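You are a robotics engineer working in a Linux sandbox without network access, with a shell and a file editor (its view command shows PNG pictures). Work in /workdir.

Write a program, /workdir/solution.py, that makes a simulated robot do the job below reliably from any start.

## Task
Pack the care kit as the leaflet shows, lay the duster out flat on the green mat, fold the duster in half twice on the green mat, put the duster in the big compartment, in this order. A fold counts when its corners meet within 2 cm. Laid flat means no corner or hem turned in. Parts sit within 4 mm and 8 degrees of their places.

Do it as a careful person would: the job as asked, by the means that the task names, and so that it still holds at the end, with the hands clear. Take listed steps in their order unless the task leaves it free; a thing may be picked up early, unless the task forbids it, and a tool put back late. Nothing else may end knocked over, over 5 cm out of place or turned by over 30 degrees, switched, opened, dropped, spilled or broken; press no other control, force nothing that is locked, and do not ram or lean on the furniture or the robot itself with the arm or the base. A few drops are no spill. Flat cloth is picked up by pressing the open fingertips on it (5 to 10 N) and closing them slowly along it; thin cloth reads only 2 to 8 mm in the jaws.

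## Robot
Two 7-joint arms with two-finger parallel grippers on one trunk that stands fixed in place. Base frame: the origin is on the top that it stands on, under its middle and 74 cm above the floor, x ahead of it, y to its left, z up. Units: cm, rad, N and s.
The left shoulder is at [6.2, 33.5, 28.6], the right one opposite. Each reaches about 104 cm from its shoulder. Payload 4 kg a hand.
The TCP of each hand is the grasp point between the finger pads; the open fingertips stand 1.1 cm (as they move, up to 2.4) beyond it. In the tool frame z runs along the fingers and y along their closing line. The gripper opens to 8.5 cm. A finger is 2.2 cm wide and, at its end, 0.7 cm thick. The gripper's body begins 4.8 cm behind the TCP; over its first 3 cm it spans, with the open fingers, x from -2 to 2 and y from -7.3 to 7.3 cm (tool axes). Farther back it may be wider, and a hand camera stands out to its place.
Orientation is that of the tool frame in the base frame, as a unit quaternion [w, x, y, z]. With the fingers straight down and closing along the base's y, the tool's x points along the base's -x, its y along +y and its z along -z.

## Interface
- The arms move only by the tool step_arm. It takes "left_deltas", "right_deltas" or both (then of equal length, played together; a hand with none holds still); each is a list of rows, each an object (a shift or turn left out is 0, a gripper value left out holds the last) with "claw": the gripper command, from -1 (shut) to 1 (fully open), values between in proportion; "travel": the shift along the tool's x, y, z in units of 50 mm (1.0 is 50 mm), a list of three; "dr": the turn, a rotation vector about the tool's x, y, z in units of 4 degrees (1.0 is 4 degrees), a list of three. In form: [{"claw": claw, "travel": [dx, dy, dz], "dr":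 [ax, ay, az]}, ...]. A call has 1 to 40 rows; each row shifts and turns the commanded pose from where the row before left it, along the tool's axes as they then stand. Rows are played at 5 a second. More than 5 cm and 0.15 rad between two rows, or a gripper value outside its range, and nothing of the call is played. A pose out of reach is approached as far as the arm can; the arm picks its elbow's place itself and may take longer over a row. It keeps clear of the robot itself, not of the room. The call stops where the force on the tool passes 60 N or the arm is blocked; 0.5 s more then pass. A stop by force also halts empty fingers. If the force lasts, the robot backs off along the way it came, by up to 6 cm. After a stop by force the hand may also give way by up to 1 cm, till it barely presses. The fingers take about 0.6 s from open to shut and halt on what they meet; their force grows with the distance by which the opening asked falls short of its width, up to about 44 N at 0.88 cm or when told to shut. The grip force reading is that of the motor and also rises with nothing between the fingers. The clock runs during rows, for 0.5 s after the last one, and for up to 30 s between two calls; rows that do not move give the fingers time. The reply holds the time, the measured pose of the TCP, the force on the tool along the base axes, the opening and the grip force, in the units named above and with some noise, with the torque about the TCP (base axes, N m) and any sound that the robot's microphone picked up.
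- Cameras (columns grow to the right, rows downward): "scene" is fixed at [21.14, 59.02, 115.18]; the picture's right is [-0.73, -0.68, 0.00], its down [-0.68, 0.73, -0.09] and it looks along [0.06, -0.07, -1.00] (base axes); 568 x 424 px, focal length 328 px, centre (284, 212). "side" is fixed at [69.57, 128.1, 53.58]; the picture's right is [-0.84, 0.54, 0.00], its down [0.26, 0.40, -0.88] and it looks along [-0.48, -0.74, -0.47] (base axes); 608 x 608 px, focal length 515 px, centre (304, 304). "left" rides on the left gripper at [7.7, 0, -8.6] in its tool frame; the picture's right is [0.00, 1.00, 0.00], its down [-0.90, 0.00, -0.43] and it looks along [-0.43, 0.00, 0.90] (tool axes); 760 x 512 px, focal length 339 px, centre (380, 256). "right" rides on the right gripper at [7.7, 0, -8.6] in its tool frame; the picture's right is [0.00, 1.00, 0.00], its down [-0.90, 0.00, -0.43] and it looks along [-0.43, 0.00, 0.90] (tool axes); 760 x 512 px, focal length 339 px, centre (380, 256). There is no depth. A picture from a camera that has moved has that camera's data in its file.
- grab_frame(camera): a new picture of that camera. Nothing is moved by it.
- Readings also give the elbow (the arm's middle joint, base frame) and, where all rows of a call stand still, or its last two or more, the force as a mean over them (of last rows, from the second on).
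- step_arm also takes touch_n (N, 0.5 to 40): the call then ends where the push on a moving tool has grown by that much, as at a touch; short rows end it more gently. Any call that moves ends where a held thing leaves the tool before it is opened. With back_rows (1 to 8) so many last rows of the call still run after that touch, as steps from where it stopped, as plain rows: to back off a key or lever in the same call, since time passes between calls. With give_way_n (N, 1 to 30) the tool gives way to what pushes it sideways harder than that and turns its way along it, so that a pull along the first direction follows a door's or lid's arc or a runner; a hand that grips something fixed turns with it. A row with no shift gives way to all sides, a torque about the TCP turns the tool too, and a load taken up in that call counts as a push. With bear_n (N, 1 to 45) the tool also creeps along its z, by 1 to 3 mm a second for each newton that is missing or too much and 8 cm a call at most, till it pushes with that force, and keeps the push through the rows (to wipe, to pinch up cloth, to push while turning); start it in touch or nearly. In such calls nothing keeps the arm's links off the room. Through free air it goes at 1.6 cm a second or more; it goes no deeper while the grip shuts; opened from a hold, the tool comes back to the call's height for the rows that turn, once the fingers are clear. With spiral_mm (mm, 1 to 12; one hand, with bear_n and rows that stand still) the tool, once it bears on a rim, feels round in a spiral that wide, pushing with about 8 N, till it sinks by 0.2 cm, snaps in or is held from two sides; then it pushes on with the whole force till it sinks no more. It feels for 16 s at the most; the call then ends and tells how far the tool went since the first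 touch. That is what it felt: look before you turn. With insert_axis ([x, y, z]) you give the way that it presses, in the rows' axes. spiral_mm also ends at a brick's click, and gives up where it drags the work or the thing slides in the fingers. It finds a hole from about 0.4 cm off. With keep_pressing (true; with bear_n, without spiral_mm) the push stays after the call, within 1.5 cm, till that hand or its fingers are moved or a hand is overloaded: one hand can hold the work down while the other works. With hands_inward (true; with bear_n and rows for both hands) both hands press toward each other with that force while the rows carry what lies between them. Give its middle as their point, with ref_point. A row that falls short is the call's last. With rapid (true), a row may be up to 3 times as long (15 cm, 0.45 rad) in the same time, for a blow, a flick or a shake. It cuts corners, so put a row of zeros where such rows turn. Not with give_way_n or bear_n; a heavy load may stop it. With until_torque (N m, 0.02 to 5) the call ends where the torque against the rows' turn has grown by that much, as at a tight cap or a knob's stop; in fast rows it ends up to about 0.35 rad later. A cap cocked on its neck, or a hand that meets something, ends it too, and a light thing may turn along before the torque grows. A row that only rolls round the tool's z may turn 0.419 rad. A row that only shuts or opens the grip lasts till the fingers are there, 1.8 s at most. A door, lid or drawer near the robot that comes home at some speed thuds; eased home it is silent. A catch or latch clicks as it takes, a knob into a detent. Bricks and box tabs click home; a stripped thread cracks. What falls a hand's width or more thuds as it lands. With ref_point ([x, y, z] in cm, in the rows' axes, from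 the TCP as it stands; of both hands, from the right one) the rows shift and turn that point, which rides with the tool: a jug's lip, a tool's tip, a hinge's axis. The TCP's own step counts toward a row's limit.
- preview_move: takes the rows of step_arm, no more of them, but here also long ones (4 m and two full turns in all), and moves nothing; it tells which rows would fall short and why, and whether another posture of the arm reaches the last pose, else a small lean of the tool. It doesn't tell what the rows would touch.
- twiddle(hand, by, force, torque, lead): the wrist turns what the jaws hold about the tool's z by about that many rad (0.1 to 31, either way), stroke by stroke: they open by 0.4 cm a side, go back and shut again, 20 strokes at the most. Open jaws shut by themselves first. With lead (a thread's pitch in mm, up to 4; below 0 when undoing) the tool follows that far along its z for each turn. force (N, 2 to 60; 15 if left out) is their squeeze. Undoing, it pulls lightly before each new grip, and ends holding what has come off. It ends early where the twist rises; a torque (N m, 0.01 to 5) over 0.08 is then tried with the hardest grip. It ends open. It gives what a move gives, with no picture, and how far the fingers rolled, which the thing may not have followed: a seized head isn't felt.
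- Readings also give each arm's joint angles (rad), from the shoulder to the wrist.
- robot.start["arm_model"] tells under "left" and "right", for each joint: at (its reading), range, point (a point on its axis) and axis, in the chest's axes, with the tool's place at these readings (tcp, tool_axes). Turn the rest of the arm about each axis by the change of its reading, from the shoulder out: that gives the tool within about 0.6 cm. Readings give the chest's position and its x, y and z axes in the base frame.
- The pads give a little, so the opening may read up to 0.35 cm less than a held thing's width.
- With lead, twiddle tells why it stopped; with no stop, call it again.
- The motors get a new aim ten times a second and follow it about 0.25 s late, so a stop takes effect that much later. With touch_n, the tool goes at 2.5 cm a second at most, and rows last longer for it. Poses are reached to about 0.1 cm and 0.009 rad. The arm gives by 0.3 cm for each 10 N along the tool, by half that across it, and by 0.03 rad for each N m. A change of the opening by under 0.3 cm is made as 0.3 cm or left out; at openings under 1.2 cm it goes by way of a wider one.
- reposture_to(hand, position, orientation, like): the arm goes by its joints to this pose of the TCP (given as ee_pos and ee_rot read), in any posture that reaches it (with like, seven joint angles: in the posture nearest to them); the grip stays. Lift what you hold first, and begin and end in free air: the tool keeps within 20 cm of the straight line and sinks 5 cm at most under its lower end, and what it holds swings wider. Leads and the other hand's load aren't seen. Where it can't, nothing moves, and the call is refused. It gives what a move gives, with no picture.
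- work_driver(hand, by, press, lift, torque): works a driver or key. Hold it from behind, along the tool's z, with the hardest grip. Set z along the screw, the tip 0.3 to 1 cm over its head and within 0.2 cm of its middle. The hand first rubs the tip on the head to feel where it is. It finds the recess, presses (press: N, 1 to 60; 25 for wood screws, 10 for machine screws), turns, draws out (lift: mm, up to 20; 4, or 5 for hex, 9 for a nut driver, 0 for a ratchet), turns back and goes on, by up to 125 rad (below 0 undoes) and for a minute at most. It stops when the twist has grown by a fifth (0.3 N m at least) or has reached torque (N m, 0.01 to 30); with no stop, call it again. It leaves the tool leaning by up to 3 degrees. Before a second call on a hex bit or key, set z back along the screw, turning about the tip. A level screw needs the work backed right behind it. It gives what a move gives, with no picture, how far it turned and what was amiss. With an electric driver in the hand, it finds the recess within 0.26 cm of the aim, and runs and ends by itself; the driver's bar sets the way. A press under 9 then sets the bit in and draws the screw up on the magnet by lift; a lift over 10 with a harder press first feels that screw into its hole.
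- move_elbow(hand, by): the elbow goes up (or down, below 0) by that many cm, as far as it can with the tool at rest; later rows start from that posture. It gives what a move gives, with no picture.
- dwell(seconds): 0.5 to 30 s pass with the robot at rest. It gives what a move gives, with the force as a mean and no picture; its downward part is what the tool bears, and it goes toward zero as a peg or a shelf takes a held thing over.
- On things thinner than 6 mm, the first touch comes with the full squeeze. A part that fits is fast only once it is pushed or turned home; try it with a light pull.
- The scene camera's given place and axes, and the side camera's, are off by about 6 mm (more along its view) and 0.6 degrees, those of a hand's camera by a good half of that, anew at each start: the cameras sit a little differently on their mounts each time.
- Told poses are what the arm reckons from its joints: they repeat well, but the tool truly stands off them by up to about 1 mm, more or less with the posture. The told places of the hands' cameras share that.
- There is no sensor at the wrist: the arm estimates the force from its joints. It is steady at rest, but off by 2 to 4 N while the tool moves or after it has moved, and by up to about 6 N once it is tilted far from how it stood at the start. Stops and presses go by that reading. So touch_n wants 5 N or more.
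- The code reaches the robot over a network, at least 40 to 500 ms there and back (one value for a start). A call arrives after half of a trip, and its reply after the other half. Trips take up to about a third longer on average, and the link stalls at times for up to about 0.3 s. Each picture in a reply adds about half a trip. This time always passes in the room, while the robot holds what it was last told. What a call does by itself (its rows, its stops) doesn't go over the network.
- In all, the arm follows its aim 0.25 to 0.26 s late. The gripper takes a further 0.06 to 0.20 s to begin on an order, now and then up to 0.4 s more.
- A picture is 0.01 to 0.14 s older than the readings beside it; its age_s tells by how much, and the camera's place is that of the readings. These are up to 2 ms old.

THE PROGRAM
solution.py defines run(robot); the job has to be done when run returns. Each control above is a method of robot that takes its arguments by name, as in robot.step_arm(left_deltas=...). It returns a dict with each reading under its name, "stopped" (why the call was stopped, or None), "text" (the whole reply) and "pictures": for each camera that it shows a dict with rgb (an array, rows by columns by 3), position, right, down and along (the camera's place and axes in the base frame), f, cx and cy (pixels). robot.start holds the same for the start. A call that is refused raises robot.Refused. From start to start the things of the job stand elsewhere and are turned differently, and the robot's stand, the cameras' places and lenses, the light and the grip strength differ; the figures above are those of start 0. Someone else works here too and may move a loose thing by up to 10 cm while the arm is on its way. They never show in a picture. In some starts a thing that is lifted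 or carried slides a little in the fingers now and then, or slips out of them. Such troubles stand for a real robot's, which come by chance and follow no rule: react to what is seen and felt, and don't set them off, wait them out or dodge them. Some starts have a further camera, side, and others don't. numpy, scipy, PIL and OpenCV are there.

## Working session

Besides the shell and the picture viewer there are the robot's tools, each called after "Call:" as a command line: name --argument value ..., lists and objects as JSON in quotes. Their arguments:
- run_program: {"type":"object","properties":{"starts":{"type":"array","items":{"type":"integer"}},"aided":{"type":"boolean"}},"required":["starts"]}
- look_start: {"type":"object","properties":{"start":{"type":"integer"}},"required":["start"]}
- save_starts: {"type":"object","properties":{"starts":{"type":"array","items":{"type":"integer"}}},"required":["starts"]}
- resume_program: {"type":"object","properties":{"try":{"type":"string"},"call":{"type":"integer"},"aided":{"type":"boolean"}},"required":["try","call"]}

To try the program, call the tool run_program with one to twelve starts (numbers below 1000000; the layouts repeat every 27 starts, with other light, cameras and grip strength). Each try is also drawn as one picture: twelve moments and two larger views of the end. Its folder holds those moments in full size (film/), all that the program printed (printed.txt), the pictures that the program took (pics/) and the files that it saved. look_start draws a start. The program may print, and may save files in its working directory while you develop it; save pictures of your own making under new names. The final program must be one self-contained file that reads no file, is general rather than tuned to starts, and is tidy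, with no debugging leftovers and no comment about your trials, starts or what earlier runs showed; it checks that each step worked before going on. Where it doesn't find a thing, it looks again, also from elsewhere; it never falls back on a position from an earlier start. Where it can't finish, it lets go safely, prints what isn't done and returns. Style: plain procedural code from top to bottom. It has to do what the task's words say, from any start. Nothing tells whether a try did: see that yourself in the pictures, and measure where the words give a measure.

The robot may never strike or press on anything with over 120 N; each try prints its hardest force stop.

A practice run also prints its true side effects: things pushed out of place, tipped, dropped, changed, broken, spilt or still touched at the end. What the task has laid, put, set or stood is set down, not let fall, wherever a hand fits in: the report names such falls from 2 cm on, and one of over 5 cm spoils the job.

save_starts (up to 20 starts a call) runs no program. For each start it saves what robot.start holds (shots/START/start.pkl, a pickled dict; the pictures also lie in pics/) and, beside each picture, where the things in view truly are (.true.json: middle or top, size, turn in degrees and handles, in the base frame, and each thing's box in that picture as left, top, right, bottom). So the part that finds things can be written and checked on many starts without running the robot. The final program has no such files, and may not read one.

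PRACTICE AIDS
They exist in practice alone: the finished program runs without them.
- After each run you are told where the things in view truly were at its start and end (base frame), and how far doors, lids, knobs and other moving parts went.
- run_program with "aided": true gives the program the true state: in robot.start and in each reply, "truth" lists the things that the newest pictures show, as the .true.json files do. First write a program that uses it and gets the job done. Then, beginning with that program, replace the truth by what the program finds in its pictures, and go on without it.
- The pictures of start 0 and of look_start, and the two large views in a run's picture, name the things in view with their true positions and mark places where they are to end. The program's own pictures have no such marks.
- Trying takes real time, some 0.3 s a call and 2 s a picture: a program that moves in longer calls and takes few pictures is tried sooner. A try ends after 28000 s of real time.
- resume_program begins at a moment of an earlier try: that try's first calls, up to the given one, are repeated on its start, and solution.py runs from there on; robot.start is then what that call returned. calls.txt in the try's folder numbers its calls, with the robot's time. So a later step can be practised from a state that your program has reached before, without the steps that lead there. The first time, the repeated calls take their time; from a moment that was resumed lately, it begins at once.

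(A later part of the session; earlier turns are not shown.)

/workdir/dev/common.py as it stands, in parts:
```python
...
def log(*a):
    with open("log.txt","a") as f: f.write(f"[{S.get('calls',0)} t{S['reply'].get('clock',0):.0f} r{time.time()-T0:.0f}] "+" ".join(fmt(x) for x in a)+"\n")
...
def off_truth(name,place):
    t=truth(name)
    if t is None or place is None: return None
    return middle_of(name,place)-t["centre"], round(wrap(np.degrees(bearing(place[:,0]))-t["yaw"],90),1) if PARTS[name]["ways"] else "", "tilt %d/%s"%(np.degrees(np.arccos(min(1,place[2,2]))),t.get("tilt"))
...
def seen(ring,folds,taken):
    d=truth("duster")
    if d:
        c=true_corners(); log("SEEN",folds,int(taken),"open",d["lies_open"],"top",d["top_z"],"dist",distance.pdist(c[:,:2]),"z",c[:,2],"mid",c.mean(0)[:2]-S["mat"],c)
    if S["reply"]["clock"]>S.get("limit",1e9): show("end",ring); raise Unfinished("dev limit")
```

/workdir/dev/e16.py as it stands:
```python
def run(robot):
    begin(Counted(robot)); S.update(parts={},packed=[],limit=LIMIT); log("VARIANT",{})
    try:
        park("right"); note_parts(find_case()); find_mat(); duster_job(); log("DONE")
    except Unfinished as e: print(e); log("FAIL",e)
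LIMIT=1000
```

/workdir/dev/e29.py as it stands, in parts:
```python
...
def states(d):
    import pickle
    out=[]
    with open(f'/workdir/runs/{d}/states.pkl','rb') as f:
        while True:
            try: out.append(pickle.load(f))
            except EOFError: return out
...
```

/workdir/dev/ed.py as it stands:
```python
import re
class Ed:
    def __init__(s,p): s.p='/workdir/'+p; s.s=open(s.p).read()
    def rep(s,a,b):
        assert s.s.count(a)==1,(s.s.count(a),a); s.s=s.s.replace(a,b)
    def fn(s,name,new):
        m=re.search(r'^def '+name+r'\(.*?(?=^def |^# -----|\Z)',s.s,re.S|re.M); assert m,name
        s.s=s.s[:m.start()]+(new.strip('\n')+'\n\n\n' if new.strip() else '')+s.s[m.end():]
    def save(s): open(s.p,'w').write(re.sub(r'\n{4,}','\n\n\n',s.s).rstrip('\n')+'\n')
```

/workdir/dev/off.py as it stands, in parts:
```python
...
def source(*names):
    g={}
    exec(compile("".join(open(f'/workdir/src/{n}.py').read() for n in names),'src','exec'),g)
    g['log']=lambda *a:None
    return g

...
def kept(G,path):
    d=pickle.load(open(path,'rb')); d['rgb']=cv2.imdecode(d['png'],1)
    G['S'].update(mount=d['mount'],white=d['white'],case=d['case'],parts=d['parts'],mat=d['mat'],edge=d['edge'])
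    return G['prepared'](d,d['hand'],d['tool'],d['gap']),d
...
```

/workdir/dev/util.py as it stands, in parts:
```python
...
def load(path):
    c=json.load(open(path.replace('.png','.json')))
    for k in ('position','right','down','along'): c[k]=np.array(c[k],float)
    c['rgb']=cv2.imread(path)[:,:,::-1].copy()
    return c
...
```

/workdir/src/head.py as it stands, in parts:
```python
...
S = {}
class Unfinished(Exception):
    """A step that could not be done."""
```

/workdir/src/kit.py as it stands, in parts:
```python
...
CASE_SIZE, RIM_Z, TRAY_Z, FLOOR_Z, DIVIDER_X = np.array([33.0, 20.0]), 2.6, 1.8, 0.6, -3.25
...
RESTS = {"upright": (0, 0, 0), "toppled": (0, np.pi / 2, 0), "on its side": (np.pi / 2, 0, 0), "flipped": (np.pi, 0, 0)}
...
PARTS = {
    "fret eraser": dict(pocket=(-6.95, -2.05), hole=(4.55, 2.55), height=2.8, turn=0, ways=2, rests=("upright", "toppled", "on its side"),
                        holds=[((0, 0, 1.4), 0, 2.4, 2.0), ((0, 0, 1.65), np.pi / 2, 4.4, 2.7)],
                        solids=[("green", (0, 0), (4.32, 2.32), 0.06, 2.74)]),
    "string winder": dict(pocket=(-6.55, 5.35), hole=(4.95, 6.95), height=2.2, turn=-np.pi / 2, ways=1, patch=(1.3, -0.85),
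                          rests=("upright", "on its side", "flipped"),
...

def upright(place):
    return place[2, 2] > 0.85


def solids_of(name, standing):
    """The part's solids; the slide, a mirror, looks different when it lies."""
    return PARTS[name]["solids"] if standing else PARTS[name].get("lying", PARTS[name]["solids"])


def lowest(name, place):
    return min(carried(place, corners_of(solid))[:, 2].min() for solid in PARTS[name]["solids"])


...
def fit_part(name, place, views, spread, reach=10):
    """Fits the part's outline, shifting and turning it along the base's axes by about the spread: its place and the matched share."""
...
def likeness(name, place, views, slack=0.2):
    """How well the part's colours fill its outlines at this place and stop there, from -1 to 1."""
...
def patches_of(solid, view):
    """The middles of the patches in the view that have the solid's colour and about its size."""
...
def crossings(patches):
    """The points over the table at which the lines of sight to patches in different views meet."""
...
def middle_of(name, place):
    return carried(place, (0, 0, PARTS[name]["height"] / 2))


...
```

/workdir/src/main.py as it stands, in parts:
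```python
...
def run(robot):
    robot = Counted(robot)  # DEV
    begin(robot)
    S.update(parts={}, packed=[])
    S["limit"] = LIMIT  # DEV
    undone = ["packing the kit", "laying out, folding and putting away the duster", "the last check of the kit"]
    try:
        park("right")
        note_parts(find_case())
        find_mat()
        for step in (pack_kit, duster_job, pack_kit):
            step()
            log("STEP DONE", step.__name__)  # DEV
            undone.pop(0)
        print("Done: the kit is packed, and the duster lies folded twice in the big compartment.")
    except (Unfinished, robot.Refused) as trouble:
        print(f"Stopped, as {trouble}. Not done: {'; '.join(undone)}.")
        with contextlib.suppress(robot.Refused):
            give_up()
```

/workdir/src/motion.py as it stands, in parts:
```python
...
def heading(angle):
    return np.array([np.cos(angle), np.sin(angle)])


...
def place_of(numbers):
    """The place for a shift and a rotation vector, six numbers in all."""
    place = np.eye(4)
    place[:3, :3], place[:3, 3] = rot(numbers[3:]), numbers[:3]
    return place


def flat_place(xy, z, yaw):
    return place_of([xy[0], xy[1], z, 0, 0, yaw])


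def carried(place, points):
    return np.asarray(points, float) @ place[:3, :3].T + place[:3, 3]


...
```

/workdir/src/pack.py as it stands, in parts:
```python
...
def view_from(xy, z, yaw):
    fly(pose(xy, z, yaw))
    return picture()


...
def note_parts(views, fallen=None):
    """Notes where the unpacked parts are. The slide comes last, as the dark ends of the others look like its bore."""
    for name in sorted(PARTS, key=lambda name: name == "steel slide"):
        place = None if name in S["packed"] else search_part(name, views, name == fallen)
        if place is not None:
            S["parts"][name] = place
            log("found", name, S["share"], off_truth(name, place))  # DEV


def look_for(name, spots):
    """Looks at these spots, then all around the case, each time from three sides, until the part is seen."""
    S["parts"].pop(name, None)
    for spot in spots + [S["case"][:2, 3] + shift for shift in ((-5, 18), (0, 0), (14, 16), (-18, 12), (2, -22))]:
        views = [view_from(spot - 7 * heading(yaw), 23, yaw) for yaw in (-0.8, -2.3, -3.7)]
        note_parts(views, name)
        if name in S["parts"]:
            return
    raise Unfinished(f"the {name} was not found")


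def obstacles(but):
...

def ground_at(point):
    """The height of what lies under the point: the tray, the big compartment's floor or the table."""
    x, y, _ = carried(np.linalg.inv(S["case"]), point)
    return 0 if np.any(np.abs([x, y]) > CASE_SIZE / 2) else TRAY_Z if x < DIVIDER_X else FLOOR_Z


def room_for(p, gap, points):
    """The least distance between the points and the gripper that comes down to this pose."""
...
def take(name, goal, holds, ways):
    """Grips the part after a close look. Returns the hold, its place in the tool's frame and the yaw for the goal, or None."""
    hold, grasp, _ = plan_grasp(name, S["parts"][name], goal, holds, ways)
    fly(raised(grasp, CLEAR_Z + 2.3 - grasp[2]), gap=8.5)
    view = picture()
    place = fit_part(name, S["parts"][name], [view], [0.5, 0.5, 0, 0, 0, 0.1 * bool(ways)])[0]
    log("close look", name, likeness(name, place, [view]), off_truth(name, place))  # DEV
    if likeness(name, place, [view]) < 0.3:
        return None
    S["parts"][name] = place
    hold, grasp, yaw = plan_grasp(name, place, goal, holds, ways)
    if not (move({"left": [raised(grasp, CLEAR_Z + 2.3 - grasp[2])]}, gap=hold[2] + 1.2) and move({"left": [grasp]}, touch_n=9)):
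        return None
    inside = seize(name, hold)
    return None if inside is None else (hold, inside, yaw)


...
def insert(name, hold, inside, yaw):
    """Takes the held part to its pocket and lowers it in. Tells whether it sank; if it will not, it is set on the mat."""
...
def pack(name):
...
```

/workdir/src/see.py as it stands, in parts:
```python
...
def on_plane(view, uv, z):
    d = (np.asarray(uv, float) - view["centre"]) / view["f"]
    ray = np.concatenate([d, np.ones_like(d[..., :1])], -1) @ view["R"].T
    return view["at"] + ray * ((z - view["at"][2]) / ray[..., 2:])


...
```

View /tmp/a.png

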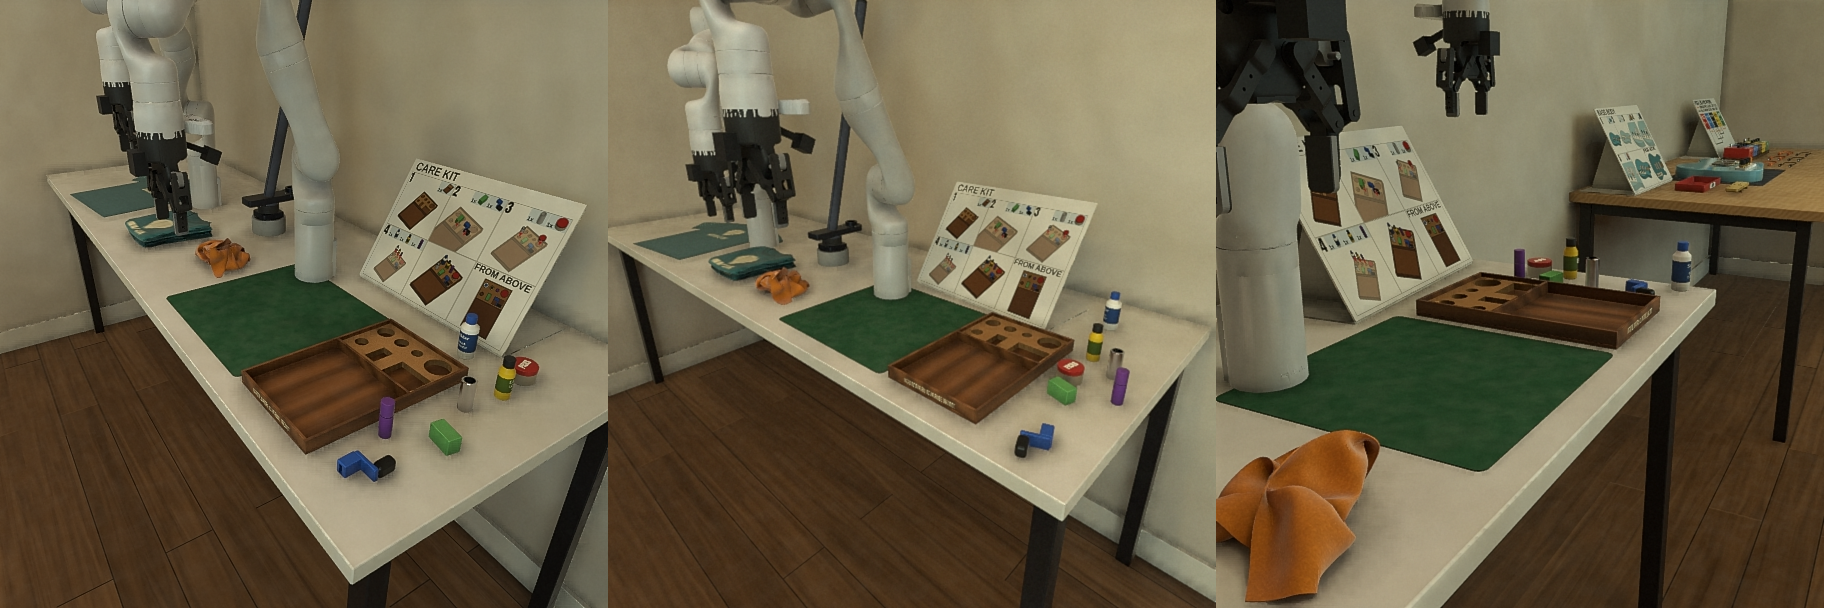

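```bash
cd /workdir && python3 - <<'E'
import sys; sys.path.insert(0,'dev')
from ed import Ed
e=Ed('src/kit.py')
e.fn('search_part','''
def doubt(name, place, rest):
    """How much better than usual a part has to match here: off the table, behind the case by the leaflet, or where it was missed."""
    middle = middle_of(name, place)
    missed = sum(np.linalg.norm(middle - spot) < 1.7 for spot in S["missed"])
    dark_spot = solids_of(name, upright(place))[0][0] == "bore"
    return {None: 0, "upright": 0.05}.get(rest, 0.08) + 0.15 * (dark_spot + missed + int(middle[0] < S["case"][0, 3] - 24))


def search_part(name, views, fallen):
    """The part's place, or None. It is taken to stand on the table unless it may have fallen, and near where it was if that is known."""
    part, best = PARTS[name], (0.4, None)
    taken = [middle_of(n, place) for n, place in S["parts"].items() if n != name]
    for rest in (None,) + (part["rests"] if fallen else ()):
        solid = solids_of(name, rest in (None, "upright"))[0]
        level = (solid[3] + solid[4]) / 2
        patches = [(view, uv) for view in views for uv in patches_of(solid, view)]
        points = crossings(patches) if rest else [on_plane(view, uv, level) for view, uv in patches]
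        points = [point for point in points if name not in S["parts"] or np.linalg.norm((point - S["parts"][name][:3, 3])[:2]) < 13]
        yaws = np.arange(0, 2 * np.pi, np.pi / 12) if part["ways"] or rest == "toppled" else [0]
        lie = place_of([0, 0, 0, *RESTS[rest or "upright"]]) @ flat_place(np.negative(part.get("patch", (0, 0))), -level, 0)
        seeds = [flat_place(point, point[2], yaw) @ lie for point in points for yaw in yaws]
        seeds = [s for s in seeds if lowest(name, s) < 4 and all(np.linalg.norm(middle_of(name, s) - spot) > 1.7 for spot in taken)]
        spread = [1, 1, 1, 0.2, 0.2, 0.3] if rest else [1, 1, 0, 0, 0, 0.3 * bool(part["ways"])]
        for seed in sorted(seeds, key=lambda seed: -likeness(name, seed, views, 0.4))[:5]:
            place = fit_part(name, seed, views, spread, 14)[0]
            mark = likeness(name, place, views) - doubt(name, place, rest)
            log("cand", name, rest, mark, off_truth(name, place)) if fallen else None  # DEV
            if mark > best[0] and -0.8 < lowest(name, place) < ground_at(middle_of(name, place)) + 2.2:
                best = mark, place
    S["share"] = best[0]  # DEV
    return best[1]
''')
e.rep('''def upright(place):''','''def ground_at(point):
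    """The height of what lies under the point: the tray, the big compartment's floor or the table."""
    x, y, _ = carried(np.linalg.inv(S["case"]), point)
    return 0 if np.any(np.abs([x, y]) > CASE_SIZE / 2) else TRAY_Z if x < DIVIDER_X else FLOOR_Z


def upright(place):''')
e.save()
e=Ed('src/pack.py')
e.fn('ground_at','')
e.fn('look_for','''
def look_for(name, spots):
    """Looks at these spots, then all around the case, each time from three sides, until the part is seen. By the leaflet it stays high."""
    S["parts"].pop(name, None)
    for spot in spots + [S["case"][:2, 3] + shift for shift in ((-5, 18), (0, 0), (14, 16), (-22, 14), (2, -22), (-20, 0))] * 2:
        height = 30 if spot[0] < S["case"][0, 3] - 15 else 23
        note_parts([view_from(spot - 7 * heading(yaw), height, yaw) for yaw in (-0.8, -2.3, -3.7)], name)
        if name in S["parts"]:
            return
    raise Unfinished(f"the {name} was not found")
''')
e.rep('''    if likeness(name, place, [view]) < 0.3:
        return None
    S["parts"][name] = place
''','''    if likeness(name, place, [view]) < 0.3:
        S["missed"].append(middle_of(name, S["parts"][name]))
        return None
    S["parts"][name], S["missed"] = place, []
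''')
e.save()
e=Ed('src/main.py'); e.rep('S.update(parts={}, packed=[])','S.update(parts={}, packed=[], missed=[])'); e.save()
e=Ed('dev/e16.py'); e.rep('packed=[],','packed=[],missed=[],'); e.save()
E
cat > dev/t30.py <<'E'
import sys; sys.path.insert(0,'/workdir/dev')
import off,glob,pickle,numpy as np,cv2
G=off.source('head','motion','see','kit','pack','cloth'); S=G['S']
T=[]
for run,n in (('143',17),('136',8),('155',8),('147',26),('143',25)):
    d='/workdir/runs/069_start'+run; st={}
    with open(d+'/states.pkl','rb') as f:
        try:
            while 1: s=pickle.load(f); st[s['n']]=s
        except EOFError: pass
    s=st[n]; V=[off.kept(G,d+'/k%03d.pkl'%k)[0] for k in (s['k']-1,s['k'])]; m=G['compartment']()
    col=[]
    for v in V:
        im=G['from_above'](v,v['img'],m-12,(24,24),1.4,0.06); im=np.clip((np.nan_to_num(im)-.02)*260,0,255).astype(np.uint8)[:400,:400,::-1].copy()
        f=lambda p:tuple(int(x) for x in ((np.array(p[:2])-m+12)/0.06)[::-1])
        cv2.polylines(im,[np.int32([f(p) for p in s['ring']])],True,(255,255,255),1)
        for p in G['box_of'](s['ring']): cv2.circle(im,f(p),4,(0,0,255),1)
        for p in s['truth']['own_corners']: cv2.circle(im,f(p),2,(255,0,0),-1)
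        col.append(im)
    T.append(np.vstack(col))
cv2.imwrite('/tmp/a.png',np.hstack(T))
E
python3 dev/t30.py
```

```text
(no output)
```

View /tmp/a.png

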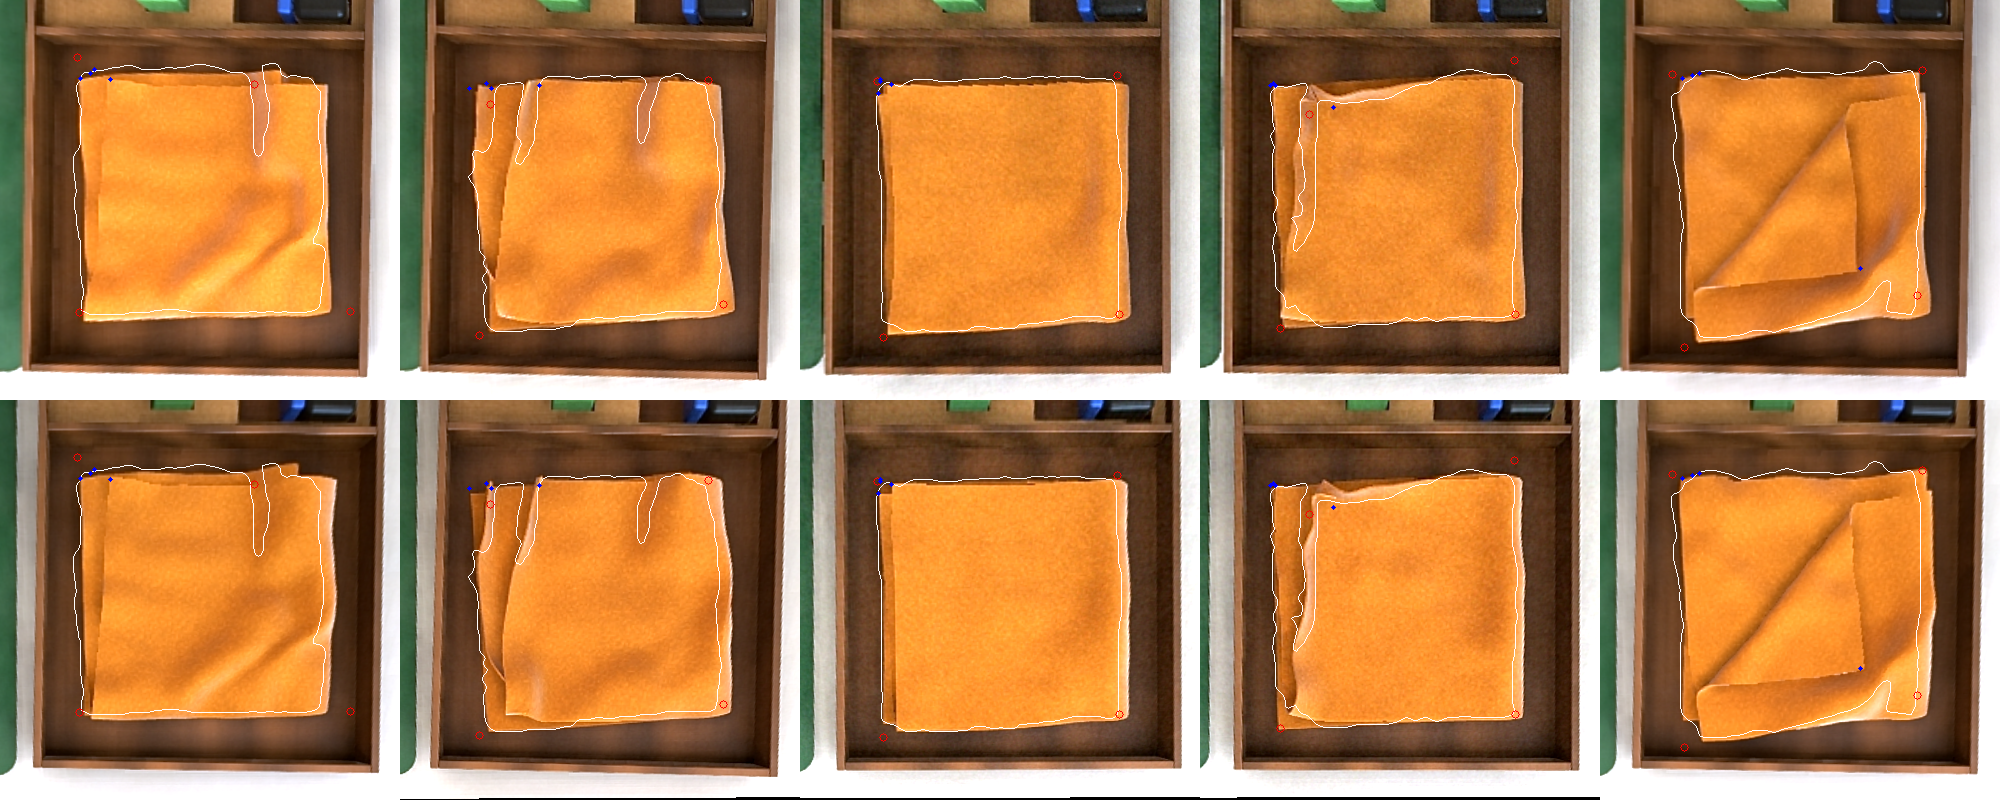

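```bash
cd /workdir && cat > dev/packets.py <<'E'
"""packets.py RUN...: corners of strips and packets, by layer from the bottom"""
import sys,glob,re,numpy as np
np.set_printoptions(suppress=True,linewidth=220,precision=1)
num=lambda s:[float(x) for x in re.findall(r'-?\d+\.\d+',s)]
for r in sys.argv[1:]:
  for d in sorted(glob.glob(f'/workdir/runs/{r}_*')):
    try: L=open(d+'/log.txt').read().split('\n')
    except: continue
    for i,l in enumerate(L):
        if re.search(r'ROUND \d+ fold2',l):
            c=np.array(num([x for x in L[:i] if 'SEEN' in x][-1])[-12:]).reshape(4,3)
            o=np.argsort(c[:,0]); near=o[:2][np.argsort(c[o[:2],2])]; far=o[2:][np.argsort(c[o[2:],2])]; o=np.r_[near,far[::-1]]
            print(d.split('/')[-1],l.split('ROUND')[1],'strip',c[o].tolist())
            n=0
            for x in L[i+1:]:
                if 'HOLD' in x: print('     ',x.split('HOLD')[1][:90])
                if 'DUSTER' in x and ('held' in x or 'put' in x or 'scooped' in x) or 'SEEN' in x:
                    e=np.array(num(x)[-12:] if 'SEEN' in x else num(x.split('DUSTER')[1])[:12]).reshape(4,3)[o]
                    D=np.linalg.norm(e[:,None,:2]-e[:,:2],axis=2).max()
                    print('     ',x.split('] ')[1][:12],'max %.1f'%D,(e[1:,:2]-e[0,:2]).round(1).tolist(),'z',e[:,2]); n+='SEEN' in x
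                if 'ROUND' in x and 'put' not in x or n>3: break
E
python3 dev/packets.py 063 064 065 066 067 068 069
```

```text
065_start108  17 fold2 strip [[17.9, 42.5, 0.3], [18.5, 42.3, 0.5], [47.6, 42.2, -0.4], [46.9, 42.0, -1.5]]
       corners {left: [0.28 [2.27 2.55]], right: [0.28 [12.46 12.60]]}
      DUSTER held  max 1.3 [[0.5, -0.2], [1.3, -0.1], [1.0, -0.4]] z [0.3 0.5 3.1 3.1]
      SEEN 2 0 ope max 0.4 [[0.4, 0.0], [0.1, 0.2], [0.4, -0.1]] z [0.3 0.5 0.7 1.4]
      DUSTER scoop max 1.0 [[0.4, 0.0], [0.6, 0.0], [1.0, -0.3]] z [0.3 0.5 0.8 1.4]
       scooped {left: [1.08 [14.59 15.07]], right: [2.16 [64.25 64.79]]}
      SEEN 2 1 ope max 2.0 [[0.5, 0.0], [1.5, -0.1], [2.0, -0.3]] z [0.3 0.5 0.9 1.6]
065_start109  11 fold2 strip [[13.7, 42.5, 0.3], [12.6, 44.0, 1.2], [41.9, 43.2, -0.3], [42.2, 42.6, -0.5]]
       corners {left: [0.29 [1.72 2.30]], right: [0.20 [11.35 11.86]]}
      DUSTER held  max 1.1 [[-0.2, 0.7], [0.3, 1.0], [-0.6, 0.3]] z [0.3 0.3 3.  2.9]
      SEEN 2 0 ope max 1.4 [[-0.2, 0.9], [-0.8, 1.1], [-0.6, 0.9]] z [0.3 0.3 0.8 1. ]
      DUSTER scoop max 2.9 [[-0.2, 0.9], [-0.7, 1.1], [2.1, 2.0]] z [0.3 0.3 1.4 1. ]
       scooped {left: [0.40 [13.56 14.17]], right: [2.20 [67.21 68.09]]}
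      DUSTER put [ max 4.0 [[-0.8, -0.1], [-1.1, 0.0], [-2.3, 3.3]] z [0.7 0.7 1.6 0.9]
      SEEN 2 1 ope max 4.0 [[-0.8, -0.1], [-1.1, -0.1], [-2.3, 3.3]] z [0.7 0.7 1.5 0.9]
065_start115  14 fold2 strip [[17.3, 33.4, 0.3], [20.2, 37.6, 0.3], [46.3, 34.0, -0.6], [48.0, 35.9, -1.5]]
       corners {left: [0.29 [0.67 2.59]], right: [0.29 [9.18 11.33]]}
      DUSTER held  max 5.3 [[2.7, 4.6], [0.3, 0.9], [-0.4, 3.0]] z [0.3 0.3 2.1 3.2]
      SEEN 2 0 ope max 5.5 [[2.8, 4.7], [0.4, 0.9], [-1.2, 3.0]] z [0.3 0.3 2.8 0.3]
      DUSTER scoop max 5.4 [[2.8, 4.6], [1.6, 1.9], [-0.4, 2.8]] z [0.3 0.3 3.  0.3]
       scooped {left: [0.45 [11.89 11.94]], right: [2.16 [56.63 57.13]]}
      DUSTER put [ max 5.9 [[-5.1, 2.9], [-2.8, 2.9], [-3.0, 0.5]] z [0.7 0.7 2.5 0.9]
      SEEN 2 1 ope max 5.9 [[-5.1, 2.9], [-2.7, 2.8], [-3.0, 0.4]] z [0.7 0.7 2.5 0.9]
069_start136  6 fold2 strip [[14.8, 42.0, 0.3], [15.8, 42.5, 0.7], [40.7, 42.2, -3.7], [41.7, 42.4, -4.0]]
       corners {left: [0.37 [1.17 1.82]], right: [0.37 [11.08 11.69]]}
      DUSTER held  max 4.3 [[1.3, 0.4], [4.2, -0.8], [3.6, -0.2]] z [0.3 0.7 2.5 3. ]
      SEEN 2 0 ope max 2.6 [[1.2, 0.4], [2.6, -0.4], [1.3, 0.2]] z [0.3 0.7 2.2 2.2]
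      DUSTER scoop max 2.7 [[1.1, 0.3], [2.7, -0.5], [1.2, 0.1]] z [0.3 0.7 2.2 2.2]
       scooped {left: [0.78 [12.04 13.62]], right: [2.15 [63.74 64.64]]}
      DUSTER put [ max 4.2 [[-0.3, 1.0], [-0.2, 4.2], [0.0, 1.3]] z [0.7 1.1 2.7 2.6]
      SEEN 2 0 ope max 4.2 [[-0.3, 1.0], [-0.2, 4.2], [0.0, 1.3]] z [0.7 1.1 2.7 2.6]
069_start143  15 fold2 strip [[18.0, 41.9, 0.3], [18.5, 42.1, 0.3], [47.6, 42.2, -1.1], [47.3, 42.3, -1.1]]
       corners {left: [0.36 [2.25 2.64]], right: [0.29 [12.17 12.34]]}
      DUSTER held  max 0.4 [[0.3, 0.2], [0.3, 0.2], [0.2, 0.1]] z [0.3 0.3 3.2 3.2]
      SEEN 2 0 ope max 1.3 [[0.2, 0.3], [-0.9, -0.3], [-0.6, 0.0]] z [0.3 0.3 1.  1.2]
      DUSTER scoop max 1.3 [[0.2, 0.3], [-0.9, -0.3], [-0.5, 0.0]] z [0.3 0.3 0.8 1.1]
       scooped {left: [1.13 [13.73 13.74]], right: [2.16 [64.22 64.33]]}
      DUSTER put [ max 1.9 [[-0.1, 0.2], [0.3, -0.6], [0.4, 1.3]] z [0.7 0.7 1.4 1.7]
      SEEN 2 0 ope max 1.8 [[-0.2, 0.2], [0.3, -0.6], [0.4, 1.2]] z [0.7 0.7 1.4 1.7]
069_start143  23 fold2 strip [[18.7, 42.5, 0.6], [18.4, 42.4, 0.7], [47.4, 43.5, -0.1], [45.5, 40.7, -2.6]]
       corners {left: [0.19 [2.15 3.35]], right: [0.29 [9.87 12.68]]}
      DUSTER held  max 14.9 [[-0.3, -0.1], [-0.3, 0.0], [9.5, -11.2]] z [0.7 0.7 3.  1.3]
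      SEEN 2 0 ope max 15.6 [[-0.5, 0.0], [-1.5, -0.1], [9.4, -11.2]] z [0.4 0.4 1.1 1.4]
      DUSTER scoop max 15.7 [[-0.5, 0.0], [-1.6, -0.2], [9.8, -11.0]] z [0.3 0.3 0.7 1.8]
       scooped {left: [0.43 [4.31 13.91]], right: [2.21 [52.75 64.90]]}
      DUSTER put [ max 15.6 [[0.1, -0.4], [0.3, -1.0], [11.7, 9.7]] z [0.9 1.  1.2 2.5]
      SEEN 2 0 ope max 15.6 [[0.1, -0.4], [0.3, -1.0], [11.7, 9.7]] z [0.9 1.  1.2 2.1]
069_start147  24 fold2 strip [[15.6, 47.2, 0.4], [14.9, 47.0, 0.8], [43.0, 47.6, -1.5], [40.9, 46.4, -3.0]]
       corners {left: [0.35 [0.96 3.09]], right: [0.32 [9.63 12.27]]}
      DUSTER held  max 4.0 [[-0.5, -0.1], [0.9, 0.1], [2.4, -2.8]] z [0.6 1.  3.6 1.6]
      SEEN 2 0 ope max 3.0 [[-0.4, -0.2], [-0.1, 0.0], [1.8, -2.3]] z [0.3 0.9 1.1 2.8]
      DUSTER scoop max 3.3 [[-0.5, -0.2], [-0.1, 0.0], [2.2, -2.1]] z [0.3 0.9 1.1 2.8]
       scooped {left: [1.07 [11.06 13.95]], right: [2.23 [66.97 69.84]]}
      DUSTER put [ max 4.0 [[0.1, -0.2], [0.1, 0.1], [1.4, 3.6]] z [0.8 1.4 1.6 3.2]
      SEEN 2 0 ope max 4.0 [[0.1, -0.2], [0.1, 0.1], [1.4, 3.6]] z [0.8 1.4 1.6 3.2]
069_start155  6 fold2 strip [[18.1, 42.3, 0.3], [17.8, 42.2, 0.4], [46.8, 42.0, -0.9], [47.0, 42.2, -1.7]]
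       corners {left: [0.30 [2.27 2.34]], right: [0.22 [12.14 12.23]]}
      DUSTER held  max 1.2 [[-0.4, -0.1], [0.6, -0.8], [-0.3, -0.9]] z [0.3 0.4 3.  3.3]
      SEEN 2 0 ope max 1.3 [[-0.4, -0.2], [-0.7, -1.0], [-1.0, -0.8]] z [0.3 0.4 1.1 1.3]
      DUSTER scoop max 1.1 [[-0.4, -0.2], [-0.7, -0.9], [-0.8, -0.7]] z [0.3 0.4 1.1 1.3]
       scooped {left: [0.89 [14.18 14.33]], right: [2.26 [64.02 64.17]]}
      DUSTER put [ max 0.9 [[0.1, 0.0], [0.8, -0.1], [0.3, 0.7]] z [0.7 0.9 1.5 1.8]
      SEEN 2 0 ope max 0.9 [[0.1, 0.0], [0.8, -0.1], [0.3, 0.7]] z [0.7 0.9 1.5 1.8]
```

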